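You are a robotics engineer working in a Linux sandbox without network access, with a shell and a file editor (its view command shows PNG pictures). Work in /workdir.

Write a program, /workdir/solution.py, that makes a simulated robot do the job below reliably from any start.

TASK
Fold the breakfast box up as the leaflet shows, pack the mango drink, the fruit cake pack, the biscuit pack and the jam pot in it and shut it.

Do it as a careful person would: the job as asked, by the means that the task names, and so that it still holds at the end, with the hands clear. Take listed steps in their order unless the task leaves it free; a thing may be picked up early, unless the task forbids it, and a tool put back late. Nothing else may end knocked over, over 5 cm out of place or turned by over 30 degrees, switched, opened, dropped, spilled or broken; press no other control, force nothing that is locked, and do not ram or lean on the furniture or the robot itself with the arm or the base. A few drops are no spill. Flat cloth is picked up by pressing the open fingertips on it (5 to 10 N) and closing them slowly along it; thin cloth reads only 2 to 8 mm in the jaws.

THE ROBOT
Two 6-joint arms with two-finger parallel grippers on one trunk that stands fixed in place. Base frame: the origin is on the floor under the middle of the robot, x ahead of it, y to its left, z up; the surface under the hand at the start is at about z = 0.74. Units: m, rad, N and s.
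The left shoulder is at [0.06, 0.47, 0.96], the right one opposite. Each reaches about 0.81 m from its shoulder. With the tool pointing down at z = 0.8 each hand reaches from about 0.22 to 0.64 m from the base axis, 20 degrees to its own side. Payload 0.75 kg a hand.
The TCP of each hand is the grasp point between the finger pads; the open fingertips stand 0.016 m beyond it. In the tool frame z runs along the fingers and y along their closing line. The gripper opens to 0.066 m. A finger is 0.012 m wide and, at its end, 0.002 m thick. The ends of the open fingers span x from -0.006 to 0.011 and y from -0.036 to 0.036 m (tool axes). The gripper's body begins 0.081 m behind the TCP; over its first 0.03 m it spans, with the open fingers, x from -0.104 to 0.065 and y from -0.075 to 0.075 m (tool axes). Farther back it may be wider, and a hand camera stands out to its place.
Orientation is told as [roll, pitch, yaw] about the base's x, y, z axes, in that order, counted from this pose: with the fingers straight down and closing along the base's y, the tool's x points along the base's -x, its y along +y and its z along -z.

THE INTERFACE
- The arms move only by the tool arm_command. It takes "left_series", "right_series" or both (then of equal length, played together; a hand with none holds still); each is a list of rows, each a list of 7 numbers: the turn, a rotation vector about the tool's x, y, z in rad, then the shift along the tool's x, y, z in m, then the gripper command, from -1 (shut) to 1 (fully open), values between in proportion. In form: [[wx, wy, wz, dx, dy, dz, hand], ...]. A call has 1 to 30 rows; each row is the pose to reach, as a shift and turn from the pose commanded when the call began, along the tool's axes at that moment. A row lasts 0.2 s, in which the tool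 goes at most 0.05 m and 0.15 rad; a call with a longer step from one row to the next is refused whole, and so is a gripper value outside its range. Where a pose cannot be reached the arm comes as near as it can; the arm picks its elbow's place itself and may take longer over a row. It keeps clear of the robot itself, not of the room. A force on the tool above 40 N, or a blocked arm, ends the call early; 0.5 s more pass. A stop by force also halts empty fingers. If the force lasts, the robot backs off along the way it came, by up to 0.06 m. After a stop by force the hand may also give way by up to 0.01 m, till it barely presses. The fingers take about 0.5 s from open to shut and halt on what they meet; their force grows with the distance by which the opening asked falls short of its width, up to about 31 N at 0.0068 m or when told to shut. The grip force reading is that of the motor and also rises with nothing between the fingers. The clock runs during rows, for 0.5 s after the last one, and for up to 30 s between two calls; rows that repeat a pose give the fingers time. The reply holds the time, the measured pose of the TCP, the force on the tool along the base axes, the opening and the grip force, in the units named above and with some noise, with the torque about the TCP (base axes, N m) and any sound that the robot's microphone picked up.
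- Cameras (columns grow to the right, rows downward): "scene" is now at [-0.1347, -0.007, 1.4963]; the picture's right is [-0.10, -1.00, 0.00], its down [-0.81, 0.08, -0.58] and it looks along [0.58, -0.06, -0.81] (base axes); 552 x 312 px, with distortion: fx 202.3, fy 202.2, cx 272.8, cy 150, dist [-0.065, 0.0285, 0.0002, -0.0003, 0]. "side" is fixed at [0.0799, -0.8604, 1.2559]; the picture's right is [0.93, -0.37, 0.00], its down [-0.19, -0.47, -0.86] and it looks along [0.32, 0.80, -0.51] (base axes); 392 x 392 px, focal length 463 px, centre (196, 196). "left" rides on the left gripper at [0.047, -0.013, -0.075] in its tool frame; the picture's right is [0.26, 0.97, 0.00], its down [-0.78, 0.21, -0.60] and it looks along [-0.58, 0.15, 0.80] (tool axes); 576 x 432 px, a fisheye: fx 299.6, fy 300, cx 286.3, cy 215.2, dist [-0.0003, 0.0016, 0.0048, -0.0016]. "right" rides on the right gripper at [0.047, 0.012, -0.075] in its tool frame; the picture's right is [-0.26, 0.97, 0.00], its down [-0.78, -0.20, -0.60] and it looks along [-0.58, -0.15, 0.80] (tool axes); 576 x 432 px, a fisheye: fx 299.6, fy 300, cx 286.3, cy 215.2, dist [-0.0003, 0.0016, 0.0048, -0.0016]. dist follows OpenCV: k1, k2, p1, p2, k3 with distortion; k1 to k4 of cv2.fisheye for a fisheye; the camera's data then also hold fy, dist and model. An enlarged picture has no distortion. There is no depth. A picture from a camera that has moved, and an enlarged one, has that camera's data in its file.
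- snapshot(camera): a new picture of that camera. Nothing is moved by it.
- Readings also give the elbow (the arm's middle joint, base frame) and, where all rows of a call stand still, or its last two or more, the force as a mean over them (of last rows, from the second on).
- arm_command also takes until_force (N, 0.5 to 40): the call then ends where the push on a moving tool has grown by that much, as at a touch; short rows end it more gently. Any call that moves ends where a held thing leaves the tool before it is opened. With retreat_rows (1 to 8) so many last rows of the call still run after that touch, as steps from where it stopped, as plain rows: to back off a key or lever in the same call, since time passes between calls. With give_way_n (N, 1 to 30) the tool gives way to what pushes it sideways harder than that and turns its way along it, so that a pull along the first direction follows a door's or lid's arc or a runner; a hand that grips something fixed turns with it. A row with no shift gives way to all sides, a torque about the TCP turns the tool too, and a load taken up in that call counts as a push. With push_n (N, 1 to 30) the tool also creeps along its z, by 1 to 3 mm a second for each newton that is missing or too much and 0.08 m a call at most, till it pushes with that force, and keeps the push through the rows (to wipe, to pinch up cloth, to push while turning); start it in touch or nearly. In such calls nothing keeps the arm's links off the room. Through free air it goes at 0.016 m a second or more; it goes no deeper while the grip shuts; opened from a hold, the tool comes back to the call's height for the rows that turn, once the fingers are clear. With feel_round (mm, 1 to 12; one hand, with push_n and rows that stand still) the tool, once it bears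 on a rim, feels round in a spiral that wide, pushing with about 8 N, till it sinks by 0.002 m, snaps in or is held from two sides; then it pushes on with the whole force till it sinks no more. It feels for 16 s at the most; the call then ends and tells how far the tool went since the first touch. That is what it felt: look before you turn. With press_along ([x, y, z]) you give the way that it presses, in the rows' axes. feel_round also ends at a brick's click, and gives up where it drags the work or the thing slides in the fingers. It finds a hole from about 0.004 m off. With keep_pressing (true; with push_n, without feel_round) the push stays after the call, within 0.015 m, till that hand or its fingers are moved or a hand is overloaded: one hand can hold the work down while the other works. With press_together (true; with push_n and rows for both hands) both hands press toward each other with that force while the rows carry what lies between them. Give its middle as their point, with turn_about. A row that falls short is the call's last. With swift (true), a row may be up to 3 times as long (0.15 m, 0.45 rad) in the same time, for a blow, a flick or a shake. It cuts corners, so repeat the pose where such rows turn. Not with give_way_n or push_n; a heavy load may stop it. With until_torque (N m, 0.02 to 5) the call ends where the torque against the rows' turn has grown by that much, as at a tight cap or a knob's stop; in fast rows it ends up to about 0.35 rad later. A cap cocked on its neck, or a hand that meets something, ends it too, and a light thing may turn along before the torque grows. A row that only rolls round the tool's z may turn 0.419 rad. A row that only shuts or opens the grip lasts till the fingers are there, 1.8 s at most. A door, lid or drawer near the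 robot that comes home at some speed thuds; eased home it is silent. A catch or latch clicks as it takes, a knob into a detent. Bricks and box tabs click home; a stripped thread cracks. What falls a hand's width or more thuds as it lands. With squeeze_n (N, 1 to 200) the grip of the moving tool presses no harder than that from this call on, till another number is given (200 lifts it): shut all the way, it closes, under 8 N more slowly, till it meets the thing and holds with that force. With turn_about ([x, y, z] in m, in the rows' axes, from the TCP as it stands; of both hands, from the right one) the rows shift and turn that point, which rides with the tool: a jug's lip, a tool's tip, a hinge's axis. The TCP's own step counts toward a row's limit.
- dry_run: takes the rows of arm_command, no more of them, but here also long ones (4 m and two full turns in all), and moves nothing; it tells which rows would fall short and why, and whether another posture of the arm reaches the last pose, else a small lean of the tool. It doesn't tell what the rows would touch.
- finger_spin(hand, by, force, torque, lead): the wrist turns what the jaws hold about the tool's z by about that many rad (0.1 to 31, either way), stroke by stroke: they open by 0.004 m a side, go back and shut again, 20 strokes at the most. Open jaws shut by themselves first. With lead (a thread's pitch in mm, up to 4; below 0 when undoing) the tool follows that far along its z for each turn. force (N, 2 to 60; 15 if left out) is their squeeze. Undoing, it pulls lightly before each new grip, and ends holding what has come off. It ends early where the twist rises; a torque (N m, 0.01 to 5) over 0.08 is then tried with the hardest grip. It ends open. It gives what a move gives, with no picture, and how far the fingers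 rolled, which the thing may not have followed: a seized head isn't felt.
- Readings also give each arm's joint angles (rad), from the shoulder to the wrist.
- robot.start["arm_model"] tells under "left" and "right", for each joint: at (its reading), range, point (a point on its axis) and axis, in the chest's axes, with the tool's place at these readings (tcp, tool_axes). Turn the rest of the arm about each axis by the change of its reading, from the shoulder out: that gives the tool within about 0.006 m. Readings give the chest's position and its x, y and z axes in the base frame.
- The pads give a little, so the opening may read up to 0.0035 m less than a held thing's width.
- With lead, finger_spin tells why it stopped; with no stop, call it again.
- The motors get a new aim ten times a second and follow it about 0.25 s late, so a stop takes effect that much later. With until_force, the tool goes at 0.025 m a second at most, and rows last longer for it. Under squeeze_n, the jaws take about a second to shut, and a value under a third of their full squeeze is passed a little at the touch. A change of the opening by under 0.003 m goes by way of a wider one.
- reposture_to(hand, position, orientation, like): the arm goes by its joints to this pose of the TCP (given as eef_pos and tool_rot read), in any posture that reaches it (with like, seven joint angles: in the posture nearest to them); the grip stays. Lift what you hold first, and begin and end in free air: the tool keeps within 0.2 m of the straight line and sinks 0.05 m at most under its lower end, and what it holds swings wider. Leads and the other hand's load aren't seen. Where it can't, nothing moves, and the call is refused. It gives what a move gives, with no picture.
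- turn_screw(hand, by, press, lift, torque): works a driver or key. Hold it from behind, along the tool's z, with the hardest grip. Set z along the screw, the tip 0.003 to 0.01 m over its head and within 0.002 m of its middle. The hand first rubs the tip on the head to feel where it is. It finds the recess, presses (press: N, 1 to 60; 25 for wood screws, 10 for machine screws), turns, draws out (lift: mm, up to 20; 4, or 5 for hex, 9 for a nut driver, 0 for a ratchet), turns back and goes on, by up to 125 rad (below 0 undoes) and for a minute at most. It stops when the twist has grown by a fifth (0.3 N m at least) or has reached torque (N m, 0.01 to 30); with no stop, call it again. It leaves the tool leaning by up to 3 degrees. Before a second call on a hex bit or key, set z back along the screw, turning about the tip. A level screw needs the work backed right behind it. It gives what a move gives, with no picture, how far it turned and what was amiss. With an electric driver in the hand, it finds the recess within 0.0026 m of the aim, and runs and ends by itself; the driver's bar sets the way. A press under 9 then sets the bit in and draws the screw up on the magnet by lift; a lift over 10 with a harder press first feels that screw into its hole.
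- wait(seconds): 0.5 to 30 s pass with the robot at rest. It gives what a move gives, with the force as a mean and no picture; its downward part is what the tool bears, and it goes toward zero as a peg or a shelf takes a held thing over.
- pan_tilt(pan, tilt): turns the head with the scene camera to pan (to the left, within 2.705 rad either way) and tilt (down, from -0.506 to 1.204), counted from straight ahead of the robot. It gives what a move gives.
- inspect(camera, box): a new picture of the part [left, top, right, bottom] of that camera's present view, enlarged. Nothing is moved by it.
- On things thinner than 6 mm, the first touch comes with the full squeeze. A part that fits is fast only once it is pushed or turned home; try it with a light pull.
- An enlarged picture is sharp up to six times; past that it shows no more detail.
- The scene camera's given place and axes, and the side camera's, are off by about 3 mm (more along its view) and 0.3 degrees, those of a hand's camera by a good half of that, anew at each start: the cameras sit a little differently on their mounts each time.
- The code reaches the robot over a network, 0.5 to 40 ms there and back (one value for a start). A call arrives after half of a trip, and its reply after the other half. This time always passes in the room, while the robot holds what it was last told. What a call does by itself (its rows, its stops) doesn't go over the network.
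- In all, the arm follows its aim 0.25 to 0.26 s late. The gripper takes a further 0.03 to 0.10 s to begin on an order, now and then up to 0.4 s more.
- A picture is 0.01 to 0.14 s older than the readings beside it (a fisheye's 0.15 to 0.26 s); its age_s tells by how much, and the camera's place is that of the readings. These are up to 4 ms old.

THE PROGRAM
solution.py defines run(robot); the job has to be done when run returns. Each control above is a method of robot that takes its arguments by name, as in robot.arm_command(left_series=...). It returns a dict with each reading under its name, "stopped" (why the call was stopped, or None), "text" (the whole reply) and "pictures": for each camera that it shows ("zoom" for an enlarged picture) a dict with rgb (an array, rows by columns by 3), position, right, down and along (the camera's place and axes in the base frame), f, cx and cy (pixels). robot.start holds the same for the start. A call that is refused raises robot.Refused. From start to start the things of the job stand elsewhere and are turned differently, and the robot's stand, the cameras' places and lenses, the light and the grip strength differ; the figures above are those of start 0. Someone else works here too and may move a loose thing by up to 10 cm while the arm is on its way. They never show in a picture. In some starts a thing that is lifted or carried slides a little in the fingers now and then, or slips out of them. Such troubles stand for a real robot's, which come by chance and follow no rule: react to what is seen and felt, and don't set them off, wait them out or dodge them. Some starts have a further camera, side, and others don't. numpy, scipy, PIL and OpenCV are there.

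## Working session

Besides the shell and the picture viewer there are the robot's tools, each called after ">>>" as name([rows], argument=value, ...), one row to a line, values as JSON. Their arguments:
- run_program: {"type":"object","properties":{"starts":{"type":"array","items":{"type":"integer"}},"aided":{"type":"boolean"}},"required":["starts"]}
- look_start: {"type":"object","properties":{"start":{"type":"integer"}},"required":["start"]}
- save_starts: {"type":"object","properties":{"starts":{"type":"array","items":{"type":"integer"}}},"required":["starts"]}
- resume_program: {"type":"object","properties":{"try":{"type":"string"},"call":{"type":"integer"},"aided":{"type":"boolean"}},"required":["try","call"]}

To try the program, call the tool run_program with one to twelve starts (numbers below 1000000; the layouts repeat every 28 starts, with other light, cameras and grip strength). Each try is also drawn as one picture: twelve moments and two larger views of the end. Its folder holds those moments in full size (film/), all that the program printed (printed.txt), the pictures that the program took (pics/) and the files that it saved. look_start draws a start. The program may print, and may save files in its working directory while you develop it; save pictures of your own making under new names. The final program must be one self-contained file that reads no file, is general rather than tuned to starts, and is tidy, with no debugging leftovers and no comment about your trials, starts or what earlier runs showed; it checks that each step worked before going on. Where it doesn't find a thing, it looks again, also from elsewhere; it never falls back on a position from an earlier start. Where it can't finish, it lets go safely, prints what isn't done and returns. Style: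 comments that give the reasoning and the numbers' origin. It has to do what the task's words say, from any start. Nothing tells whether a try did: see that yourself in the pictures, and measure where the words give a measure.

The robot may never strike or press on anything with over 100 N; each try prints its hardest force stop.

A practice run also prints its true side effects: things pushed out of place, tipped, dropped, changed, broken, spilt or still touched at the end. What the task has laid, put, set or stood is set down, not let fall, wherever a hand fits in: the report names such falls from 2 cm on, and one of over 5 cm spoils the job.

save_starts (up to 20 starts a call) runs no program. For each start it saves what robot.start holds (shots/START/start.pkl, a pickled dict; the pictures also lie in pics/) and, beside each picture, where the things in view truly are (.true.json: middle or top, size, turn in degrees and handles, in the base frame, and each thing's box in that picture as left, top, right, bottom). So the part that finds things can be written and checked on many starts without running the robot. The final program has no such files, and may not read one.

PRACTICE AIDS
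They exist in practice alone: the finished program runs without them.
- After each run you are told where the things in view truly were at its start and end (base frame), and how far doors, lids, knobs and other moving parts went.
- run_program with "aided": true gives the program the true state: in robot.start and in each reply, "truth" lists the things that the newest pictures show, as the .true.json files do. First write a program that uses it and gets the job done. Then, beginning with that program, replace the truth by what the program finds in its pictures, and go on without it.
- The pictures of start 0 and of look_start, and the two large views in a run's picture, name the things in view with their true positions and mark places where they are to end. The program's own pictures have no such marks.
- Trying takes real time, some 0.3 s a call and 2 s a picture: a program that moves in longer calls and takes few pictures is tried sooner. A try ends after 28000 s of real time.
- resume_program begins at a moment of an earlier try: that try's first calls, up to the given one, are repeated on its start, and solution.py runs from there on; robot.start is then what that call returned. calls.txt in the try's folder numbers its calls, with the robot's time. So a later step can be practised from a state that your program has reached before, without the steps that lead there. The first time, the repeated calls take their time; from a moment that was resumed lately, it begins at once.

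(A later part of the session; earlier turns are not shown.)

>>> run_program(starts=[2,6,12,21,0,9,15,27], aided=true)

```text
start 2: the program ran to its end; ended at 650 s after 366 calls; force stops 0; side effects: none; picture: runs/053_start2/film.png
truly, at the start (base frame, m): breakfast box middle [0.413, 0.019, 0.741], turned -1.0 degrees; mango drink middle [0.386, 0.488, 0.756], turned 24.0 degrees; breakfast box inside top [0.413, 0.021, 0.743], turned -1.0 degrees; fruit cake pack middle [0.501, 0.425, 0.756], turned 179.0 degrees; biscuit pack middle [0.343, -0.496, 0.753], turned -93.0 degrees; jam pot middle [0.547, -0.24, 0.757], turned 94.0 degrees; breakfast box left front ear middle [0.289, -0.096, 0.741], turned to -0.0 degrees (shut 90.0, open 0.0); breakfast box wall top middle [0.411, -0.127, 0.741], turned to -0.0 degrees (shut 90.0, open 0.0); breakfast box inner wall middle [0.41, -0.155, 0.741], turned to -0.0 degrees (shut 90.0, open 0.0); breakfast box front wall middle [0.411, -0.098, 0.741], turned to -0.0 degrees (shut 90.0, open 0.0); breakfast box left back ear middle [0.293, 0.138, 0.741], turned to 0.0 degrees (shut 90.0, open 0.0); breakfast box left side middle [0.291, 0.021, 0.741], turned to -0.0 degrees (shut 90.0, open 0.0); breakfast box back wall middle [0.415, 0.137, 0.741], turned to -0.0 degrees (shut 90.0, open 0.0); breakfast box left lid wing middle [0.305, 0.254, 0.741], turned to 0.0 degrees (shut 90.0, open 0.0); breakfast box lid middle [0.417, 0.249, 0.741], turned to 0.0 degrees (shut 90.0, open 0.0); breakfast box right front ear middle [0.533, -0.1, 0.741], turned to -0.0 degrees (shut 90.0, open 0.0)
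truly, at the end (base frame, m): breakfast box middle [0.384, -0.034, 0.741], turned 1.0 degrees; mango drink middle [0.423, 0.003, 0.759], turned 91.0 degrees; breakfast box inside top [0.384, -0.032, 0.743], turned 1.0 degrees; fruit cake pack middle [0.345, -0.004, 0.759], turned 91.0 degrees; biscuit pack middle [0.345, -0.074, 0.756], turned -180.0 degrees; jam pot middle [0.425, -0.082, 0.76], turned -168.0 degrees; breakfast box wall top middle [0.386, -0.123, 0.793], turned to 80.4 degrees (shut 90.0, open 0.0); breakfast box front wall middle [0.386, -0.126, 0.767], turned to 89.5 degrees (shut 90.0, open 0.0); breakfast box left front ear middle [0.319, -0.124, 0.767], turned to 89.6 degrees (shut 90.0, open 0.0); breakfast box inner wall middle [0.386, -0.119, 0.769], turned to 98.7 degrees (shut 90.0, open 0.0); breakfast box lid flap middle [0.386, -0.114, 0.766], turned to 85.7 degrees (shut 90.0, open 0.0); breakfast box right front ear middle [0.453, -0.121, 0.767], turned to 89.6 degrees (shut 90.0, open 0.0); breakfast box back wall middle [0.382, 0.058, 0.767], turned to 87.6 degrees (shut 90.0, open 0.0); breakfast box left back ear middle [0.314, 0.053, 0.767], turned to 89.7 degrees (shut 90.0, open 0.0); breakfast box right back ear middle [0.45, 0.056, 0.767], turned to 89.5 degrees (shut 90.0, open 0.0); breakfast box lid middle [0.384, -0.027, 0.79], turned to 94.0 degrees (shut 90.0, open 0.0)
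truly, parts that move: breakfast box left front ear turns from 90 (shut) to 0 (open) degrees: -0 at the start, -2.1 to 151.6 on the way, 89.6 at the end; breakfast box wall top turns from 90 (shut) to 0 (open) degrees: -0 at the start, -0.2 to 97.1 on the way, 80.4 at the end; breakfast box inner wall turns from 90 (shut) to 0 (open) degrees: -0 at the start, -3.6 to 111.5 on the way, 98.7 at the end; breakfast box front wall turns from 90 (shut) to 0 (open) degrees: -0 at the start, -0.1 to 90.5 on the way, 89.5 at the end; breakfast box left back ear turns from 90 (shut) to 0 (open) degrees: 0 at the start, -2.1 to 159.3 on the way, 89.7 at the end; breakfast box left side turns from 90 (shut) to 0 (open) degrees: -0 at the start, -0 to 135.5 on the way, 88.8 at the end; breakfast box back wall turns from 90 (shut) to 0 (open) degrees: -0 at the start, -2.2 to 90.5 on the way, 87.6 at the end; breakfast box left lid wing turns from 90 (shut) to 0 (open) degrees: 0 at the start, -0.1 to 153.9 on the way, 89.1 at the end

start 6: the program ran to its end; ended at 602 s after 338 calls; force stops 0; side effects: none; picture: runs/053_start6/film.png
truly, at the start (base frame, m): breakfast box middle [0.406, -0.122, 0.741], turned -11.0 degrees; mango drink middle [0.368, 0.458, 0.756], turned 133.0 degrees; breakfast box inside top [0.406, -0.121, 0.743], turned -11.0 degrees; fruit cake pack middle [0.505, 0.325, 0.756], turned -128.0 degrees; biscuit pack middle [0.3, -0.43, 0.753], turned -105.0 degrees; jam pot middle [0.389, -0.409, 0.757], turned -98.0 degrees; breakfast box left back ear middle [0.309, 0.016, 0.741], turned to 0.0 degrees (shut 90.0, open 0.0); breakfast box front wall middle [0.383, -0.237, 0.741], turned to -0.0 degrees (shut 90.0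, open 0.0); breakfast box left lid wing middle [0.342, 0.128, 0.741], turned to 0.0 degrees (shut 90.0, open 0.0); breakfast box wall top middle [0.377, -0.266, 0.741], turned to -0.0 degrees (shut 90.0, open 0.0); breakfast box back wall middle [0.429, -0.008, 0.741], turned to -0.0 degrees (shut 90.0, open 0.0); breakfast box inner wall middle [0.371, -0.294, 0.741], turned to -0.0 degrees (shut 90.0, open 0.0); breakfast box lid middle [0.451, 0.102, 0.741], turned to 0.0 degrees (shut 90.0, open 0.0); breakfast box left front ear middle [0.263, -0.214, 0.741], turned to -0.0 degrees (shut 90.0, open 0.0); breakfast box left side middle [0.286, -0.098, 0.741], turned to 0.0 degrees (shut 90.0, open 0.0); breakfast box right front ear middle [0.502, -0.262, 0.741], turned to -0.0 degrees (shut 90.0, open 0.0)
truly, at the end (base frame, m): breakfast box middle [0.39, -0.025, 0.741], turned 1.0 degrees; mango drink middle [0.459, 0.163, 0.756], turned -89.0 degrees; breakfast box inside top [0.39, -0.023, 0.743], turned 1.0 degrees; fruit cake pack middle [0.35, 0.016, 0.759], turned 92.0 degrees; biscuit pack middle [0.352, -0.054, 0.756], turned -179.0 degrees; jam pot middle [0.433, -0.055, 0.76], turned -45.0 degrees; breakfast box wall top middle [0.392, -0.114, 0.793], turned to 89.4 degrees (shut 90.0, open 0.0); breakfast box lid middle [0.389, 0.089, 0.865], turned to 49.9 degrees (shut 90.0, open 0.0); breakfast box front wall middle [0.392, -0.117, 0.767], turned to 89.4 degrees (shut 90.0, open 0.0); breakfast box left front ear middle [0.324, -0.114, 0.767], turned to 89.6 degrees (shut 90.0, open 0.0); breakfast box inner wall middle [0.392, -0.11, 0.767], turned to 89.8 degrees (shut 90.0, open 0.0); breakfast box lid flap middle [0.389, 0.065, 0.969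], turned to 24.3 degrees (shut 90.0, open 0.0); breakfast box right front ear middle [0.459, -0.112, 0.767], turned to 89.6 degrees (shut 90.0, open 0.0); breakfast box left lid wing middle [0.297, 0.067, 0.866], turned to 89.4 degrees (shut 90.0, open 0.0); breakfast box right lid wing middle [0.482, 0.07, 0.866], turned to 88.3 degrees (shut 90.0, open 0.0); breakfast box back wall middle [0.389, 0.084, 0.761], turned to 48.1 degrees (shut 90.0, open 0.0)
truly, parts that move: breakfast box left back ear turns from 90 (shut) to 0 (open) degrees: 0 at the start, -1.4 to 159.8 on the way, 89.2 at the end; breakfast box front wall turns from 90 (shut) to 0 (open) degrees: -0 at the start, -0 to 90.6 on the way, 89.4 at the end; breakfast box left lid wing turns from 90 (shut) to 0 (open) degrees: 0 at the start, 0 to 152.9 on the way, 89.4 at the end; breakfast box wall top turns from 90 (shut) to 0 (open) degrees: -0 at the start, -0.2 to 97.9 on the way, 89.4 at the end; breakfast box back wall turns from 90 (shut) to 0 (open) degrees: -0 at the start, -2.2 to 90.5 on the way, 48.1 at the end; breakfast box inner wall turns from 90 (shut) to 0 (open) degrees: -0 at the start, -0.6 to 111.2 on the way, 89.8 at the end; breakfast box lid turns from 90 (shut) to 0 (open) degrees: 0 at the start, -1.1 to 90.1 on the way, 49.9 at the end; breakfast box left front ear turns from 90 (shut) to 0 (open) degrees: -0 at the start, -1.4 to 154.8 on the way, 89.6 at the end

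start 12: the program ran to its end; ended at 662 s after 372 calls; force stops 0; side effects: none; picture: runs/053_start12/film.png
truly, at the start (base frame, m): breakfast box middle [0.417, 0.165, 0.741], turned 158.0 degrees; mango drink middle [0.322, 0.39, 0.756], turned -163.0 degrees; breakfast box inside top [0.416, 0.164, 0.743], turned 158.0 degrees; fruit cake pack middle [0.591, 0.371, 0.756], turned 124.0 degrees; biscuit pack middle [0.305, -0.286, 0.753], turned 43.0 degrees; jam pot middle [0.395, -0.323, 0.757], turned -144.0 degrees; breakfast box lid middle [0.332, -0.048, 0.741], turned to 0.0 degrees (shut 90.0, open 0.0); breakfast box left lid wing middle [0.435, -0.092, 0.741], turned to 0.0 degrees (shut 90.0, open 0.0); breakfast box back wall middle [0.373, 0.056, 0.741], turned to -0.0 degrees (shut 90.0, open 0.0); breakfast box lid flap middle [0.292, -0.147, 0.741], turned to 0.0 degrees (shut 90.0, open 0.0); breakfast box right lid wing middle [0.227, -0.009, 0.741], turned to 0.0 degrees (shut 90.0, open 0.0); breakfast box left back ear middle [0.487, 0.012, 0.741], turned to 0.0 degrees (shut 90.0, open 0.0); breakfast box right back ear middle [0.26, 0.102, 0.741], turned to 0.0 degrees (shut 90.0, open 0.0); breakfast box right side middle [0.303, 0.211, 0.741], turned to 0.0 degrees (shut 90.0, open 0.0); breakfast box right front ear middle [0.347, 0.32, 0.741], turned to -0.0 degrees (shut 90.0, open 0.0); breakfast box front wall middle [0.46, 0.274, 0.741], turned to -0.0 degrees (shut 90.0, open 0.0)
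truly, at the end (base frame, m): breakfast box middle [0.391, 0.026, 0.741], turned 179.0 degrees; mango drink middle [0.429, 0.046, 0.759], turned -90.0 degrees; breakfast box inside top [0.391, 0.024, 0.743], turned 179.0 degrees; fruit cake pack middle [0.352, 0.05, 0.759], turned -93.0 degrees; biscuit pack middle [0.355, -0.013, 0.756], turned -4.0 degrees; jam pot middle [0.428, -0.019, 0.76], turned 114.0 degrees; breakfast box wall top middle [0.391, 0.114, 0.793], turned to 78.8 degrees (shut 90.0, open 0.0); breakfast box front wall middle [0.391, 0.117, 0.767], turned to 89.3 degrees (shut 90.0, open 0.0); breakfast box right front ear middle [0.324, 0.115, 0.768], turned to 89.5 degrees (shut 90.0, open 0.0); breakfast box inner wall middle [0.391, 0.11, 0.769], turned to 100.2 degrees (shut 90.0, open 0.0); breakfast box lid flap middle [0.391, 0.107, 0.774], turned to 91.6 degrees (shut 90.0, open 0.0); breakfast box left front ear middle [0.473, 0.088, 0.767], turned to 148.2 degrees (shut 90.0, open 0.0); breakfast box back wall middle [0.39, -0.066, 0.767], turned to 90.7 degrees (shut 90.0, open 0.0); breakfast box right back ear middle [0.32, -0.054, 0.767], turned to 105.3 degrees (shut 90.0, open 0.0); breakfast box left back ear middle [0.46, -0.053, 0.768], turned to 111.7 degrees (shut 90.0, open 0.0)
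truly, parts that move: breakfast box lid turns from 90 (shut) to 0 (open) degrees: 0 at the start, -2.6 to 88.6 on the way, 88.6 at the end; breakfast box left lid wing turns from 90 (shut) to 0 (open) degrees: 0 at the start, -0.2 to 151.9 on the way, 87.4 at the end; breakfast box back wall turns from 90 (shut) to 0 (open) degrees: -0 at the start, -2.3 to 91.6 on the way, 90.7 at the end; breakfast box lid flap turns from 90 (shut) to 0 (open) degrees: 0 at the start, -31.3 to 110.9 on the way, 91.6 at the end; breakfast box right lid wing turns from 90 (shut) to 0 (open) degrees: 0 at the start, 0 to 154.2 on the way, 90.1 at the end; breakfast box left back ear turns from 90 (shut) to 0 (open) degrees: 0 at the start, -0.6 to 156.3 on the way, 111.7 at the end; breakfast box right back ear turns from 90 (shut) to 0 (open) degrees: 0 at the start, -2.2 to 160.2 on the way, 105.3 at the end; breakfast box right side turns from 90 (shut) to 0 (open) degrees: 0 at the start, 0 to 135.5 on the way, 88.7 at the end

start 21: the program ran to its end; ended at 630 s after 359 calls; force stops 0; side effects: none; picture: runs/053_start21/film.png
truly, at the start (base frame, m): breakfast box middle [0.359, 0.076, 0.741], turned 156.0 degrees; mango drink middle [0.538, 0.295, 0.756], turned -150.0 degrees; breakfast box inside top [0.358, 0.075, 0.743], turned 156.0 degrees; fruit cake pack middle [0.257, 0.447, 0.756], turned -75.0 degrees; biscuit pack middle [0.248, -0.396, 0.753], turned 84.0 degrees; jam pot middle [0.44, -0.406, 0.757], turned 129.0 degrees; breakfast box left lid wing middle [0.367, -0.182, 0.741], turned to 0.0 degrees (shut 90.0, open 0.0); breakfast box lid middle [0.266, -0.133, 0.741], turned to 0.0 degrees (shut 90.0, open 0.0);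 breakfast box back wall middle [0.311, -0.031, 0.741], turned to -0.0 degrees (shut 90.0, open 0.0); breakfast box left back ear middle [0.423, -0.08, 0.741], turned to 0.0 degrees (shut 90.0, open 0.0); breakfast box right front ear middle [0.295, 0.233, 0.741], turned to -0.0 degrees (shut 90.0, open 0.0); breakfast box right side middle [0.247, 0.126, 0.741], turned to 0.0 degrees (shut 90.0, open 0.0); breakfast box lid flap middle [0.223, -0.232, 0.741], turned to 0.0 degrees (shut 90.0, open 0.0); breakfast box front wall middle [0.406, 0.184, 0.741], turned to -0.0 degrees (shut 90.0, open 0.0); breakfast box wall top middle [0.418, 0.21, 0.741], turned to -0.0 degrees (shut 90.0, open 0.0); breakfast box right lid wing middle [0.162, -0.091, 0.741], turned to 0.0 degrees (shut 90.0, open 0.0)
truly, at the end (base frame, m): breakfast box middle [0.397, 0.025, 0.741], turned -179.0 degrees; mango drink middle [0.435, 0.054, 0.759], turned 92.0 degrees; breakfast box inside top [0.397, 0.024, 0.743], turned -179.0 degrees; fruit cake pack middle [0.355, 0.053, 0.759], turned -89.0 degrees; biscuit pack middle [0.361, -0.017, 0.756], turned 176.0 degrees; jam pot middle [0.436, -0.033, 0.76], turned -88.0 degrees; breakfast box wall top middle [0.395, 0.114, 0.793], turned to 77.6 degrees (shut 90.0, open 0.0); breakfast box front wall middle [0.395, 0.117, 0.767], turned to 89.6 degrees (shut 90.0, open 0.0); breakfast box right front ear middle [0.328, 0.112, 0.766], turned to 89.6 degrees (shut 90.0, open 0.0); breakfast box inner wall middle [0.395, 0.11, 0.769], turned to 101.4 degrees (shut 90.0, open 0.0); breakfast box lid flap middle [0.395, 0.106, 0.765], turned to 85.2 degrees (shut 90.0, open 0.0); breakfast box left front ear middle [0.462, 0.115, 0.767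], turned to 89.6 degrees (shut 90.0, open 0.0); breakfast box back wall middle [0.399, -0.067, 0.767], turned to 87.6 degrees (shut 90.0, open 0.0); breakfast box right back ear middle [0.331, -0.064, 0.766], turned to 89.5 degrees (shut 90.0, open 0.0); breakfast box left back ear middle [0.466, -0.062, 0.767], turned to 89.5 degrees (shut 90.0, open 0.0)
truly, parts that move: breakfast box left lid wing turns from 90 (shut) to 0 (open) degrees: 0 at the start, -0.2 to 152.3 on the way, 88.1 at the end; breakfast box lid turns from 90 (shut) to 0 (open) degrees: 0 at the start, -1.1 to 94.5 on the way, 94.5 at the end; breakfast box back wall turns from 90 (shut) to 0 (open) degrees: -0 at the start, -2.2 to 87.7 on the way, 87.6 at the end; breakfast box left back ear turns from 90 (shut) to 0 (open) degrees: 0 at the start, -0.3 to 153.8 on the way, 89.5 at the end; breakfast box right front ear turns from 90 (shut) to 0 (open) degrees: -0 at the start, -0.2 to 152.5 on the way, 89.6 at the end; breakfast box right side turns from 90 (shut) to 0 (open) degrees: 0 at the start, 0 to 134.2 on the way, 88.6 at the end; breakfast box lid flap turns from 90 (shut) to 0 (open) degrees: 0 at the start, -28.2 to 107.4 on the way, 85.2 at the end; breakfast box front wall turns from 90 (shut) to 0 (open) degrees: -0 at the start, -0 to 90.6 on the way, 89.6 at the end

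start 0: the program ran to its end; ended at 617 s after 350 calls; force stops 0; side effects: none; picture: runs/053_start0/film.png
truly, at the start (base frame, m): breakfast box middle [0.427, 0.033, 0.741], turned 153.0 degrees; mango drink middle [0.417, 0.458, 0.756], turned -59.0 degrees; breakfast box inside top [0.426, 0.031, 0.743], turned 153.0 degrees; fruit cake pack middle [0.487, 0.315, 0.756], turned 129.0 degrees; biscuit pack middle [0.303, -0.462, 0.753], turned 128.0 degrees; jam pot middle [0.486, -0.341, 0.757], turned 38.0 degrees; breakfast box back wall middle [0.374, -0.072, 0.741], turned to -0.0 degrees (shut 90.0, open 0.0); breakfast box lid middle [0.324, -0.172, 0.741], turned to 0.0 degrees (shut 90.0, open 0.0); breakfast box right side middle [0.318, 0.087, 0.741], turned to 0.0 degrees (shut 90.0, open 0.0); breakfast box right lid wing middle [0.222, -0.125, 0.741], turned to 0.0 degrees (shut 90.0, open 0.0); breakfast box right back ear middle [0.266, -0.017, 0.741], turned to 0.0 degrees (shut 90.0, open 0.0); breakfast box right front ear middle [0.371, 0.192, 0.741], turned to -0.0 degrees (shut 90.0, open 0.0); breakfast box left lid wing middle [0.423, -0.226, 0.741], turned to 0.0 degrees (shut 90.0, open 0.0); breakfast box left back ear middle [0.484, -0.127, 0.741], turned to 0.0 degrees (shut 90.0, open 0.0); breakfast box lid flap middle [0.276, -0.268, 0.741], turned to 0.0 degrees (shut 90.0, open 0.0); breakfast box front wall middle [0.48, 0.137, 0.741], turned to -0.0 degrees (shut 90.0, open 0.0)
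truly, at the end (base frame, m): breakfast box middle [0.394, 0.023, 0.741], turned 179.0 degrees; mango drink middle [0.434, 0.046, 0.759], turned 90.0 degrees; breakfast box inside top [0.394, 0.021, 0.743], turned 179.0 degrees; fruit cake pack middle [0.354, 0.045, 0.759], turned 89.0 degrees; biscuit pack middle [0.354, -0.027, 0.756], turned 179.0 degrees; jam pot middle [0.435, -0.033, 0.76], turned -115.0 degrees; breakfast box wall top middle [0.395, 0.111, 0.793], turned to 81.5 degrees (shut 90.0, open 0.0); breakfast box front wall middle [0.395, 0.115, 0.767], turned to 89.5 degrees (shut 90.0, open 0.0); breakfast box right front ear middle [0.327, 0.112, 0.767], turned to 89.6 degrees (shut 90.0, open 0.0); breakfast box inner wall middle [0.395, 0.107, 0.768], turned to 97.6 degrees (shut 90.0, open 0.0); breakfast box lid flap middle [0.395, 0.103, 0.766], turned to 85.7 degrees (shut 90.0, open 0.0); breakfast box left front ear middle [0.462, 0.11, 0.767], turned to 89.6 degrees (shut 90.0, open 0.0); breakfast box back wall middle [0.393, -0.07, 0.767], turned to 87.7 degrees (shut 90.0, open 0.0); breakfast box right back ear middle [0.325, -0.065, 0.767], turned to 89.8 degrees (shut 90.0, open 0.0); breakfast box left back ear middle [0.461, -0.066, 0.767], turned to 89.8 degrees (shut 90.0, open 0.0)
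truly, parts that move: breakfast box back wall turns from 90 (shut) to 0 (open) degrees: -0 at the start, -2.2 to 90.5 on the way, 87.7 at the end; breakfast box lid turns from 90 (shut) to 0 (open) degrees: 0 at the start, -2.6 to 94 on the way, 94 at the end; breakfast box right side turns from 90 (shut) to 0 (open) degrees: 0 at the start, 0 to 135.5 on the way, 88.8 at the end; breakfast box right lid wing turns from 90 (shut) to 0 (open) degrees: 0 at the start, 0 to 154.4 on the way, 90.2 at the end; breakfast box right back ear turns from 90 (shut) to 0 (open) degrees: 0 at the start, -2.2 to 157.5 on the way, 89.8 at the end; breakfast box right front ear turns from 90 (shut) to 0 (open) degrees: -0 at the start, -2.3 to 151.9 on the way, 89.6 at the end; breakfast box left lid wing turns from 90 (shut) to 0 (open) degrees: 0 at the start, -0.5 to 152 on the way, 88.9 at the end; breakfast box left back ear turns from 90 (shut) to 0 (open) degrees: 0 at the start, -0.3 to 153.7 on the way, 89.8 at the end

start 9: the program ran to its end; ended at 608 s after 349 calls; force stops 1, the hardest at 40 N; side effects: none; picture: runs/053_start9/film.png
truly, at the start (base frame, m): breakfast box middle [0.361, 0.012, 0.741], turned 159.0 degrees; mango drink middle [0.327, 0.35, 0.756], turned -116.0 degrees; breakfast box inside top [0.36, 0.01, 0.743], turned 159.0 degrees; fruit cake pack middle [0.487, 0.461, 0.756], turned -2.0 degrees; biscuit pack middle [0.421, -0.432, 0.753], turned -95.0 degrees; jam pot middle [0.556, -0.32, 0.757], turned 13.0 degrees; breakfast box left back ear middle [0.432, -0.141, 0.741], turned to 0.0 degrees (shut 90.0, open 0.0); breakfast box left lid wing middle [0.381, -0.246, 0.741], turned to 0.0 degrees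 (shut 90.0, open 0.0); breakfast box back wall middle [0.318, -0.098, 0.741], turned to -0.0 degrees (shut 90.0, open 0.0); breakfast box lid middle [0.278, -0.202, 0.741], turned to 0.0 degrees (shut 90.0, open 0.0); breakfast box left side middle [0.475, -0.033, 0.741], turned to 0.0 degrees (shut 90.0, open 0.0); breakfast box lid flap middle [0.239, -0.302, 0.741], turned to 0.0 degrees (shut 90.0, open 0.0); breakfast box right back ear middle [0.205, -0.053, 0.741], turned to 0.0 degrees (shut 90.0, open 0.0); breakfast box right lid wing middle [0.172, -0.165, 0.741], turned to 0.0 degrees (shut 90.0, open 0.0); breakfast box right front ear middle [0.289, 0.165, 0.741], turned to -0.0 degrees (shut 90.0, open 0.0); breakfast box front wall middle [0.403, 0.121, 0.741], turned to -0.0 degrees (shut 90.0, open 0.0)
truly, at the end (base frame, m): breakfast box middle [0.398, 0.023, 0.741], turned 180.0 degrees; mango drink middle [0.437, 0.045, 0.759], turned -90.0 degrees; breakfast box inside top [0.398, 0.022, 0.743], turned 180.0 degrees; fruit cake pack middle [0.359, 0.047, 0.759], turned -91.0 degrees; biscuit pack middle [0.36, -0.027, 0.756], turned -2.0 degrees; jam pot middle [0.437, -0.038, 0.76], turned -33.0 degrees; breakfast box wall top middle [0.399, 0.112, 0.793], turned to 78.4 degrees (shut 90.0, open 0.0); breakfast box front wall middle [0.399, 0.115, 0.767], turned to 89.6 degrees (shut 90.0, open 0.0); breakfast box right front ear middle [0.331, 0.112, 0.767], turned to 89.6 degrees (shut 90.0, open 0.0); breakfast box inner wall middle [0.399, 0.108, 0.769], turned to 100.6 degrees (shut 90.0, open 0.0); breakfast box lid flap middle [0.399, 0.104, 0.767], turned to 87.6 degrees (shut 90.0, open 0.0); breakfast box left front ear middle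 [0.466, 0.111, 0.767], turned to 89.6 degrees (shut 90.0, open 0.0); breakfast box back wall middle [0.398, -0.069, 0.767], turned to 89.1 degrees (shut 90.0, open 0.0); breakfast box right back ear middle [0.329, -0.065, 0.767], turned to 89.5 degrees (shut 90.0, open 0.0); breakfast box left back ear middle [0.466, -0.066, 0.767], turned to 89.6 degrees (shut 90.0, open 0.0)
truly, parts that move: breakfast box left back ear turns from 90 (shut) to 0 (open) degrees: 0 at the start, -0.5 to 153 on the way, 89.6 at the end; breakfast box left lid wing turns from 90 (shut) to 0 (open) degrees: 0 at the start, -0.4 to 153.4 on the way, 89.8 at the end; breakfast box back wall turns from 90 (shut) to 0 (open) degrees: -0 at the start, -2.2 to 90.5 on the way, 89.1 at the end; breakfast box lid turns from 90 (shut) to 0 (open) degrees: 0 at the start, -2.7 to 92.5 on the way, 92.5 at the end; breakfast box left side turns from 90 (shut) to 0 (open) degrees: 0 at the start, 0 to 134.3 on the way, 89.9 at the end; breakfast box lid flap turns from 90 (shut) to 0 (open) degrees: 0 at the start, -28.8 to 110 on the way, 87.6 at the end; breakfast box right back ear turns from 90 (shut) to 0 (open) degrees: 0 at the start, -0.4 to 156.6 on the way, 89.5 at the end; breakfast box right lid wing turns from 90 (shut) to 0 (open) degrees: 0 at the start, 0 to 154.2 on the way, 90.2 at the end

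start 15: the program ran to its end; ended at 588 s after 330 calls; force stops 0; side effects: none; picture: runs/053_start15/film.png
truly, at the start (base frame, m): breakfast box middle [0.315, 0.034, 0.741], turned -159.0 degrees; mango drink middle [0.241, 0.41, 0.756], turned 175.0 degrees; breakfast box inside top [0.315, 0.032, 0.743], turned -159.0 degrees; fruit cake pack middle [0.473, 0.421, 0.756], turned -8.0 degrees; biscuit pack middle [0.294, -0.471, 0.753], turned 100.0 degrees; jam pot middle [0.318, -0.35, 0.757], turned -151.0 degrees; breakfast box right back ear middle [0.242, -0.119, 0.741], turned to 0.0 degrees (shut 90.0, open 0.0); breakfast box back wall middle [0.356, -0.076, 0.741], turned to -0.0 degrees (shut 90.0, open 0.0); breakfast box front wall middle [0.273, 0.144, 0.741], turned to -0.0 degrees (shut 90.0, open 0.0); breakfast box wall top middle [0.263, 0.171, 0.741], turned to -0.0 degrees (shut 90.0, open 0.0); breakfast box right side middle [0.2, -0.009, 0.741], turned to 0.0 degrees (shut 90.0, open 0.0); breakfast box inner wall middle [0.252, 0.197, 0.741], turned to -0.0 degrees (shut 90.0, open 0.0); breakfast box left front ear middle [0.387, 0.187, 0.741], turned to -0.0 degrees (shut 90.0, open 0.0); breakfast box right lid wing middle [0.293, -0.223, 0.741], turned to 0.0 degrees (shut 90.0, open 0.0); breakfast box lid middle [0.396, -0.18, 0.741], turned to 0.0 degrees (shut 90.0, open 0.0); breakfast box left side middle [0.429, 0.077, 0.741], turned to 0.0 degrees (shut 90.0, open 0.0)
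truly, at the end (base frame, m): breakfast box middle [0.397, 0.027, 0.741], turned 179.0 degrees; mango drink middle [0.437, 0.049, 0.759], turned -91.0 degrees; breakfast box inside top [0.397, 0.025, 0.743], turned 179.0 degrees; fruit cake pack middle [0.357, 0.05, 0.759], turned -91.0 degrees; biscuit pack middle [0.355, -0.023, 0.756], turned 179.0 degrees; jam pot middle [0.434, -0.035, 0.76], turned -17.0 degrees; breakfast box wall top middle [0.397, 0.115, 0.793], turned to 79.9 degrees (shut 90.0, open 0.0); breakfast box front wall middle [0.398, 0.119, 0.767], turned to 89.5 degrees (shut 90.0, open 0.0); breakfast box right front ear middle [0.33, 0.116, 0.767], turned to 89.6 degrees (shut 90.0, open 0.0); breakfast box inner wall middle [0.397, 0.112, 0.769], turned to 99.4 degrees (shut 90.0, open 0.0); breakfast box lid flap middle [0.397, 0.107, 0.766], turned to 86.3 degrees (shut 90.0, open 0.0); breakfast box left front ear middle [0.465, 0.115, 0.767], turned to 89.6 degrees (shut 90.0, open 0.0); breakfast box back wall middle [0.396, -0.066, 0.767], turned to 88.2 degrees (shut 90.0, open 0.0); breakfast box right back ear middle [0.328, -0.06, 0.767], turned to 91.0 degrees (shut 90.0, open 0.0); breakfast box left back ear middle [0.464, -0.062, 0.767], turned to 89.5 degrees (shut 90.0, open 0.0)
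truly, parts that move: breakfast box right back ear turns from 90 (shut) to 0 (open) degrees: 0 at the start, -0.8 to 159.9 on the way, 91 at the end; breakfast box back wall turns from 90 (shut) to 0 (open) degrees: -0 at the start, -2.2 to 90.5 on the way, 88.2 at the end; breakfast box front wall turns from 90 (shut) to 0 (open) degrees: -0 at the start, -0 to 90.5 on the way, 89.5 at the end; breakfast box wall top turns from 90 (shut) to 0 (open) degrees: -0 at the start, -0.1 to 97 on the way, 79.9 at the end; breakfast box right side turns from 90 (shut) to 0 (open) degrees: 0 at the start, 0 to 134.5 on the way, 88.8 at the end; breakfast box inner wall turns from 90 (shut) to 0 (open) degrees: -0 at the start, -2.5 to 111.6 on the way, 99.4 at the end; breakfast box left front ear turns from 90 (shut) to 0 (open) degrees: -0 at the start, -0.9 to 146.9 on the way, 89.6 at the end; breakfast box right lid wing turns from 90 (shut) to 0 (open) degrees: 0 at the start, -0.1 to 154.3 on the way, 90.2 at the end

start 27: the program ran to its end; ended at 589 s after 329 calls; force stops 0; side effects: none; picture: runs/053_start27/film.png
truly, at the start (base frame, m): breakfast box middle [0.423, 0.114, 0.741], turned -15.0 degrees; mango drink middle [0.241, 0.302, 0.756], turned -38.0 degrees; breakfast box inside top [0.424, 0.115, 0.743], turned -15.0 degrees; fruit cake pack middle [0.302, 0.43, 0.756], turned 65.0 degrees; biscuit pack middle [0.273, -0.449, 0.753], turned -131.0 degrees; jam pot middle [0.45, -0.437, 0.757], turned 170.0 degrees; breakfast box inner wall middle [0.377, -0.054, 0.741], turned to -0.0 degrees (shut 90.0, open 0.0); breakfast box wall top middle [0.384, -0.027, 0.741], turned to -0.0 degrees (shut 90.0, open 0.0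); breakfast box left side middle [0.306, 0.146, 0.741], turned to 0.0 degrees (shut 90.0, open 0.0); breakfast box front wall middle [0.392, 0.001, 0.741], turned to -0.0 degrees (shut 90.0, open 0.0); breakfast box left front ear middle [0.274, 0.033, 0.741], turned to -0.0 degrees (shut 90.0, open 0.0); breakfast box left back ear middle [0.337, 0.259, 0.741], turned to 0.0 degrees (shut 90.0, open 0.0); breakfast box right front ear middle [0.51, -0.032, 0.741], turned to -0.0 degrees (shut 90.0, open 0.0); breakfast box back wall middle [0.455, 0.227, 0.741], turned to -0.0 degrees (shut 90.0, open 0.0); breakfast box right side middle [0.541, 0.081, 0.741], turned to 0.0 degrees (shut 90.0, open 0.0); breakfast box left lid wing middle [0.377, 0.368, 0.741], turned to 0.0 degrees (shut 90.0, open 0.0)
truly, at the end (base frame, m): breakfast box middle [0.392, -0.043, 0.741], turned -2.0 degrees; mango drink middle [0.435, -0.007, 0.759], turned 88.0 degrees; breakfast box inside top [0.393, -0.042, 0.743], turned -2.0 degrees; fruit cake pack middle [0.348, 0.004, 0.759], turned -89.0 degrees; biscuit pack middle [0.355, -0.082, 0.756], turned 178.0 degrees; jam pot middle [0.431, -0.094, 0.76], turned -19.0 degrees; breakfast box wall top middle [0.39, -0.132, 0.793], turned to 78.0 degrees (shut 90.0, open 0.0); breakfast box front wall middle [0.39, -0.135, 0.767], turned to 89.6 degrees (shut 90.0, open 0.0); breakfast box left front ear middle [0.322, -0.13, 0.767], turned to 89.6 degrees (shut 90.0, open 0.0); breakfast box inner wall middle [0.39, -0.128, 0.769], turned to 101.0 degrees (shut 90.0, open 0.0); breakfast box lid flap middle [0.39, -0.124, 0.767], turned to 87.2 degrees (shut 90.0, open 0.0); breakfast box right front ear middle [0.457, -0.134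, 0.767], turned to 89.6 degrees (shut 90.0, open 0.0); breakfast box back wall middle [0.395, 0.049, 0.767], turned to 88.7 degrees (shut 90.0, open 0.0); breakfast box left back ear middle [0.327, 0.047, 0.767], turned to 89.5 degrees (shut 90.0, open 0.0); breakfast box lid middle [0.393, -0.037, 0.79], turned to 92.8 degrees (shut 90.0, open 0.0)
truly, parts that move: breakfast box inner wall turns from 90 (shut) to 0 (open) degrees: -0 at the start, -1.4 to 111.7 on the way, 101 at the end; breakfast box wall top turns from 90 (shut) to 0 (open) degrees: -0 at the start, -0.2 to 88.3 on the way, 78 at the end; breakfast box left side turns from 90 (shut) to 0 (open) degrees: 0 at the start, 0 to 132.5 on the way, 88.5 at the end; breakfast box front wall turns from 90 (shut) to 0 (open) degrees: -0 at the start, -0.1 to 90.5 on the way, 89.6 at the end; breakfast box left front ear turns from 90 (shut) to 0 (open) degrees: -0 at the start, -0 to 152.4 on the way, 89.6 at the end; breakfast box left back ear turns from 90 (shut) to 0 (open) degrees: 0 at the start, -0.3 to 157.5 on the way, 89.5 at the end; breakfast box right front ear turns from 90 (shut) to 0 (open) degrees: -0 at the start, -0.9 to 145.6 on the way, 89.6 at the end; breakfast box back wall turns from 90 (shut) to 0 (open) degrees: -0 at the start, -2.2 to 90.5 on the way, 88.7 at the end
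```

```bash
cd /workdir && cp -r src keep/src_053; for d in runs/053*; do echo == $d; grep -E "Trying|!!|Error|MARK shut" $d/dev.txt | grep -v "left the tool" | grep -v "click" | cut -c1-230; done
```

```text
== runs/053_start0
MARK shut_lid23 349 616.7 front=89.5 top=81.5 inner=97.6 back=87.7 lid=94.0? flap=85.7 sideR=88.8? sideL=88.8? earBR=89.8 earBL=89.8 earFR=89.6 earFL=89.6 wingR=90.2? wingL=88.9? err[2.  0.1 0.2]
MARK shut 350 616.7 front=89.5 top=81.5 inner=97.6 back=87.7 lid=94.0? flap=85.7 sideR=88.8? sideL=88.8? earBR=89.8 earBL=89.8 earFR=89.6 earFL=89.6 wingR=90.2? wingL=88.9? err[2.  0.1 0.2]
== runs/053_start12
MARK shut_lid23 371 662.1 front=89.3 top=78.8 inner=100.2 back=90.7 lid=88.6? flap=91.6 sideR=88.7? sideL=77.5? earBR=105.3 earBL=111.7 earFR=89.5 earFL=148.2 wingR=90.1? wingL=87.4? err[1.8 0.  0. ]
MARK shut 372 662.1 front=89.3 top=78.8 inner=100.2 back=90.7 lid=88.6? flap=91.6 sideR=88.7? sideL=77.5? earBR=105.3 earBL=111.7 earFR=89.5 earFL=148.2 wingR=90.1? wingL=87.4? err[1.8 0.  0. ]
== runs/053_start15
MARK shut_lid23 329 587.7 front=89.5 top=79.9 inner=99.4 back=88.2 lid=93.4? flap=86.3 sideR=88.8? sideL=89.3? earBR=91.0 earBL=89.5 earFR=89.6 earFL=89.6 wingR=90.2? wingL=88.8? err[-1.6 -2.5 -0. ]
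MARK shut 330 587.7 front=89.5 top=79.9 inner=99.4 back=88.2 lid=93.4? flap=86.3 sideR=88.8? sideL=89.3? earBR=91.0 earBL=89.5 earFR=89.6 earFL=89.6 wingR=90.2? wingL=88.8? err[-1.6 -2.5 -0. ]
== runs/053_start2
Trying again: the near side still lies flat.
MARK shut_lid23 365 649.4 front=89.5 top=80.4 inner=98.7 back=87.6 lid=94.0 flap=85.7 sideR=89.6? sideL=88.8? earBR=89.5 earBL=89.7 earFR=89.6 earFL=89.6 wingR=88.6? wingL=89.1? err[ 9.3 -2.7  0.1]
MARK shut 366 649.4 front=89.5 top=80.4 inner=98.7 back=87.6 lid=94.0 flap=85.7 sideR=89.6? sideL=88.8? earBR=89.5 earBL=89.7 earFR=89.6 earFL=89.6 wingR=88.6? wingL=89.1? err[ 9.3 -2.7  0.1]
== runs/053_start21
   !! 36  {'right hand out of reach, approached as far as the arm can': "row 5 (row 5: the arm would meet the robot's body; short by 0.005 m and 0.0 rad)"}
Trying again: the mango drink is not where it was.
MARK shut_lid23 358 629.8 front=89.6 top=77.6 inner=101.4 back=87.6 lid=94.5? flap=85.2 sideR=88.6? sideL=90.2? earBR=89.5 earBL=89.5 earFR=89.6 earFL=89.6 wingR=89.4? wingL=88.1? err[-1.4 -3.5 -0.6]
MARK shut 359 629.8 front=89.6 top=77.6 inner=101.4 back=87.6 lid=94.5? flap=85.2 sideR=88.6? sideL=90.2? earBR=89.5 earBL=89.5 earFR=89.6 earFL=89.6 wingR=89.4? wingL=88.1? err[-1.4 -3.5 -0.6]
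== runs/053_start27
MARK shut_lid23 328 588.3 front=89.6 top=78.0 inner=101.0 back=88.7 lid=92.8 flap=87.2 sideR=88.7? sideL=88.5? earBR=89.8? earBL=89.5 earFR=89.6 earFL=89.6 wingR=89.5? wingL=89.5? err[0.8 0.5 0.2]
MARK shut 329 588.3 front=89.6 top=78.0 inner=101.0 back=88.7 lid=92.8 flap=87.2 sideR=88.7? sideL=88.5? earBR=89.8? earBL=89.5 earFR=89.6 earFL=89.6 wingR=89.5? wingL=89.5? err[0.8 0.5 0.2]
== runs/053_start6
Trying again: the box is not where it was.
MARK shut_lid23 337 601.5 front=89.4 top=89.4 inner=89.8 back=48.1 lid=49.9 flap=24.3 sideR=88.8? sideL=88.8? earBR=89.2? earBL=89.2? earFR=89.6 earFL=89.6 wingR=88.3 wingL=89.4 err[ 3.6 -4.3 -0.5]
MARK shut 338 601.5 front=89.4 top=89.4 inner=89.8 back=48.1 lid=49.9 flap=24.3 sideR=88.8? sideL=88.8? earBR=89.2? earBL=89.2? earFR=89.6 earFL=89.6 wingR=88.3 wingL=89.4 err[ 3.6 -4.3 -0.5]
== runs/053_start9
   !! 47 row 7 (right hand): the force on the tool passed its limit at 40 N (the readings are from after the stop) 
Trying again: stopped in row 7 (right hand): the force on the tool passed its limit at 40 N (the readings are from after the stop).
Trying again: the biscuit pack is not where it was.
MARK shut_lid23 348 608.3 front=89.6 top=78.4 inner=100.6 back=89.1 lid=92.5? flap=87.6 sideR=88.7? sideL=89.9? earBR=89.5 earBL=89.6 earFR=89.6 earFL=89.6 wingR=90.2? wingL=89.8? err[-3.5  2.2 -0.2]
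MARK shut 349 608.3 front=89.6 top=78.4 inner=100.6 back=89.1 lid=92.5? flap=87.6 sideR=88.7? sideL=89.9? earBR=89.5 earBL=89.6 earFR=89.6 earFL=89.6 wingR=90.2? wingL=89.8? err[-3.5  2.2 -0.2]
```

```bash
cd /workdir && sed 's/  */ /g' runs/053_start6/dev.txt | sed -n '/MARK roll_front/,$p' | sed -E 's/front=[0-9.?]+ top=[0-9.?]+ inner=[0-9.?]+//; s/(side|ear)[A-Z]+=[-0-9.?]+ //g' | cut -c1-170
```

```text
MARK roll_front12 190 318.4  back=-1? err[ 0.7 -2.7 -0.4]
 located (263, 0.009)
has front wall 196 325.5 r [ 2.1 -90.7 15.6] F [-4. 3. 10.] 8.4  err[ 4.6 -1. -0.3]
has lid 201 336.3 l [ -0.7 260.3 172.8] F [4. 1. 1.] 1.8  back=60? err[ 1.1 9.1 -0.3] tilt 27
upright 203 343.2 l [ 1.2 83.6 213.5] F [ 5. 10. 4.] 1.8  back=77? lid=18.1 err[ 2.6 2.4 -0.2]
MARK raise_lid13 204 346.9  back=26? lid=4.6 err[4.3 0.1 0. ]
 located (185, 0.011)
has near wing 210 363.7 l [124.6 163.1 175.5] F [-2. -4. -0.] 1.8  back=60? lid=9.3 err[ 2.5 -3.3 -0.3]
over 213 374.9 l [ 64.7 155. 178.9] F [-3. -4. -0.] 2.1  back=60? lid=6.7 flap=-31.6 wingL=152.9 err[ 2.8 -2.5 -1. ]
 located (189, 0.011)
 doubt ({'near wing': 0}, 0, 5240)
MARK fold_wing14 215 378.9  back=60? lid=6.7? flap=-31.6? wingL=89.6 err[ 4. -4.6 -0.2]
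 located (170, 0.01)
has far wing 221 391.6 l [-122.5 194.7 159.5] F [ 9. 4. -0.] 1.8  back=48? lid=9.0 wingL=89.6? err[ 4.5 -4.1 0. ]
over 224 402.9 l [-65.1 186.9 166.7] F [-4. -4. 1.] 2.1  back=48? lid=7.2 flap=-30.9 wingR=151.1 wingL=89.6? err[ 2.7 -3.9 0.9] tilt 2
 located (167, 0.007)
 doubt ({'far wing': 0}, 0, 0)
MARK fold_wing15 226 406.8  back=48? lid=7.2? flap=-30.9? wingR=88.5 wingL=89.6? err[ 5.2 -3.5 0.1] tilt 1
 located (167, 0.006)
has flap 232 420.3 l [ -0.1 174.6 220.2] F [-3. -3. -0.] 1.8  back=59? lid=12.1 flap=-1.0 wingR=88.5 wingL=89.5? err[ 4.5 -4.1 0.2] tilt 1
over 234 425.8 l [ 0.8 303.8 66. ] F [3. 6. 2.] 1.8  back=8? lid=4.8 flap=107.3 wingR=88.5 wingL=89.5 err[ 6.3 -4.1 -0.2] tilt 2
 located (167, 0.008)
 doubt ({'flap': 0}, 2, 4110)
MARK fold_flap16 236 429.1  back=19? lid=4.6 flap=58.5 wingR=88.5 wingL=89.5? err[ 6. -3.8 0.7] tilt 2
MARK set_out17 238 432.4  back=23? lid=4.0 flap=58.5 wingR=88.5? wingL=89.5 err[ 4.4 -1.6 -0.9]
 see jam p 1.5 [ 389. -411. 8.] err [ 0. -2.] -74 tilt 0
 see biscu 2.9 [ 302. -432. 75.] err [ 2. -2.] 0 tilt 0
 see mango 2.8 [373. 450. 313.] err [ 5. -8.] 0 tilt 0
 see fruit 2.1 [516. 429. 180.] err [ 5. -9.] -1 tilt 0
 located (209, 0.015)
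MARK take_stock18 245 436.1  back=21.9 lid=4.0 flap=58.5 wingR=88.5 wingL=89.5 err[ 2.9 -4.8 0.3]
 located (204, 0.016)
 see jam p 1.5 [ 389. -411. 248.] err [-0. -2.] -15 tilt 0
 plan (7.1, 'right', (66.0, 330, 0, 0), (180, 0))
 see jam p 1.7 [ 390. -412. 308.] err [ 1. -3.] 45 tilt 0
gripped 253 448.7 r [ 13.7 -390.7 5.4] F [ 1. -0. 4.] 40.3  back=23? lid=4.0 flap=58.5 wingR=88.5 wingL=89.5 err[ 3.4 -4.7 -0. ]
put 256 455.7 r [-38.9 -47.5 8. ] F [ 4. -5. 6.] 40.3  back=21.9 lid=4.0? flap=58.5? wingR=88.5? wingL=89.5? err[ 3.3 -4.6 0.1]
 see jam p 2.2 [435. -66. 188.] err [ 5. -2.] 52 tilt 0
 lies [ 61. -65. -22.]
MARK stow19 259 459.0  back=21.9 lid=4.0? flap=58.5? wingR=88.5? wingL=89.5? err[ 3.3 -4.6 0.1]
 located (199, 0.016)
 see biscu 3.1 [ 302. -432. 75.] err [ 2. -2.] 0 tilt 0
 plan (2.1, 'right', (66.0, 180, 0, -10), (180, 0))
 see biscu 3.2 [ 301. -431. 255.] err [ 1. -1.] 0 tilt 0
gripped 268 474.8 r [ 101.2 -405.8 6. ] F [-1. 0. 1.] 46.9  back=23? lid=4.0 flap=58.5 wingR=88.5 wingL=89.5 err[ 3.4 -4.9 0. ]
put 271 481.8 r [ 40.8 -42.2 10.6] F [-1. 1. 6.] 46.2  back=21.4 lid=4.0? flap=58.5? wingR=88.5? wingL=89.5? err[ 4.5 -1.6 -0.6]
 see biscu 3.9 [355. -71. 181.] err [ 6. -4.] -1 tilt 0
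 lies [ 78. -70. -25.]
MARK stow20 274 485.0  back=21.0 lid=4.0? flap=58.5? wingR=88.5? wingL=89.5? err[ 5.5 4.8 -1.3]
 located (167, 0.019)
 see mango 2.8 [374. 450. 313.] err [ 6. -8.] 0 tilt 0
 plan (3.6, 'left', (66.0, 0, -10, 0), (0, -10))
 see mango 4.4 [376. 453. -47.] err [ 8. -5.] 0 tilt 0
gripped 283 501.5 l [ -2.5 487.3 5.7] F [-4. -1. 10.] 45.8  back=21.0 lid=3.2 flap=58.4 wingR=88.4 wingL=89.5 err[ 3.5 -5. 0.2]
put 288 515.0 l [-43.3 30.2 23.1] F [ 3. 5. 14.] 45.8  back=17.8 lid=3.4 flap=60.9 wingR=88.4 wingL=89.5 err[ 46.2 288.4 -0.8]
 see mango 4.3 [434. -6. 91.] err [ 2. -7.] -2 tilt 0
 lies [ 66. -17. 68.]
MARK stow21 291 517.8  back=20? lid=3.4 flap=58.5 wingR=88.4 wingL=89.4 err[ 46.3 288.3 -0.8]
 located (15, 0.662)
Trying again: the box is not where it was.
 located (188, 0.016)
 located (208, 0.014)
has front wall 302 531.7 r [ 3.1 -88. 18.2] F [-0. -0. 4.] 8.4  back=18.7 lid=3.4? flap=58.5? wingR=88.4? wingL=89.4? err[ 5.1 -2.7 -0. ]
 located (207, 0.018)
 see fruit 2.1 [516. 429. 180.] err [ 5. -9.] -1 tilt 0
 plan (6.7, 'left', (66.0, 0, 0, 0), (180, 0))
 see fruit 2.8 [519. 431. 180.] err [ 8. -7.] -1 tilt 0
gripped 313 552.3 l [-130.9 454.3 4.1] F [-1. -0. 5.] 49.7  back=33.9 lid=3.5 flap=58.4 wingR=88.4 wingL=89.4 err[ 3.7 -4.3 0.3]
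put 317 562.1 l [40.5 35.9 9.4] F [-2. -3. 2.] 49.7  back=31.0 lid=3.5? flap=58.4? wingR=88.4? wingL=89.4? err[ 3.5 -2.4 0.6] tilt 1
 see fruit 2.4 [350. 16. 271.] err [ 2. -3.] 0 tilt 0
 lies [66. 2. 82.]
MARK stow22 320 564.9  back=32.7 lid=3.5? flap=58.4? wingR=88.4? wingL=89.4 err[ 3.5 -2.4 0.6]
 located (241, 0.02)
upright 325 577.7 l [ 1.8 123.4 88. ] F [6. 6. 2.] 65.8  back=80.0 lid=13.5 flap=58.4? wingR=88.4 wingL=89.4? err[ 3.2 -0.8 -0. ]
((12, 24, 36), 4) 326 580.2 l [ 2.3 89.5 76.8] F [6. 7. 5.] 65.8  back=90.5 lid=31.6 flap=58.4? wingR=88.4 wingL=89.4? err[ 3.2 -0.8 -0. ]
((44, 52), 3) 327 581.8 l [ 2.2 77.6 66.9] F [5. 6. 6.] 66.1  back=90.5 lid=49.1 flap=58.4? wingR=88.4 wingL=89.4? err[ 3.2 -0.8 -0. ]
((62, 72), 4) 328 583.3 l [ 2.4 67.7 48.8] F [4. 5. 5.] 66.1  back=90.5 lid=72.9 flap=58.0 wingR=88.4? wingL=89.4? err[ 3.2 -0.8 -0. ]
flap in 330 587.3 r [ -0.9 -80.2 82.2] F [ 6. -15. 6.] 0.0  back=86.2 lid=79.4 flap=83.1 wingR=88.4? wingL=89.4? err[ 1.9 -2.5 -0.7]
entered 331 588.9 r [ -6.6 -83.8 70.2] F [ -1. -14. 16.] 0.0  back=89.1 lid=76.4 flap=89.6 wingR=88.4? wingL=89.4? err[ 0.9 -3.1 -0.7]
left 332 590.2 r [ 0.5 -103.5 110.9] F [ 1. -1. -4.] 0.0  back=90.2 lid=85.1 flap=48.8 wingR=88.4? wingL=89.4 err[ 0.9 -2.8 -0.7]
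down 333 593.4 r [ 3.5 -63.2 56.7] F [ 1. -3. 15.] 0.0  back=88.9 lid=90.1 wingR=88.4? wingL=89.4? err[ 0.9 -2.8 -0.7]
 located (135, 0.036)
 doubt ({'lid': 75}, 0, 2378)
 doubt ({'flap': 10}, 0, 4722)
 doubt ({'near wing': 30}, 0, 1614)
 doubt ({'far wing': 30}, 0, 1036)
MARK shut_lid23 337 601.5  back=48.1 lid=49.9 flap=24.3 wingR=88.3 wingL=89.4 err[ 3.6 -4.3 -0.5]
MARK shut 338 601.5  back=48.1 lid=49.9 flap=24.3 wingR=88.3 wingL=89.4 err[ 3.6 -4.3 -0.5]
```

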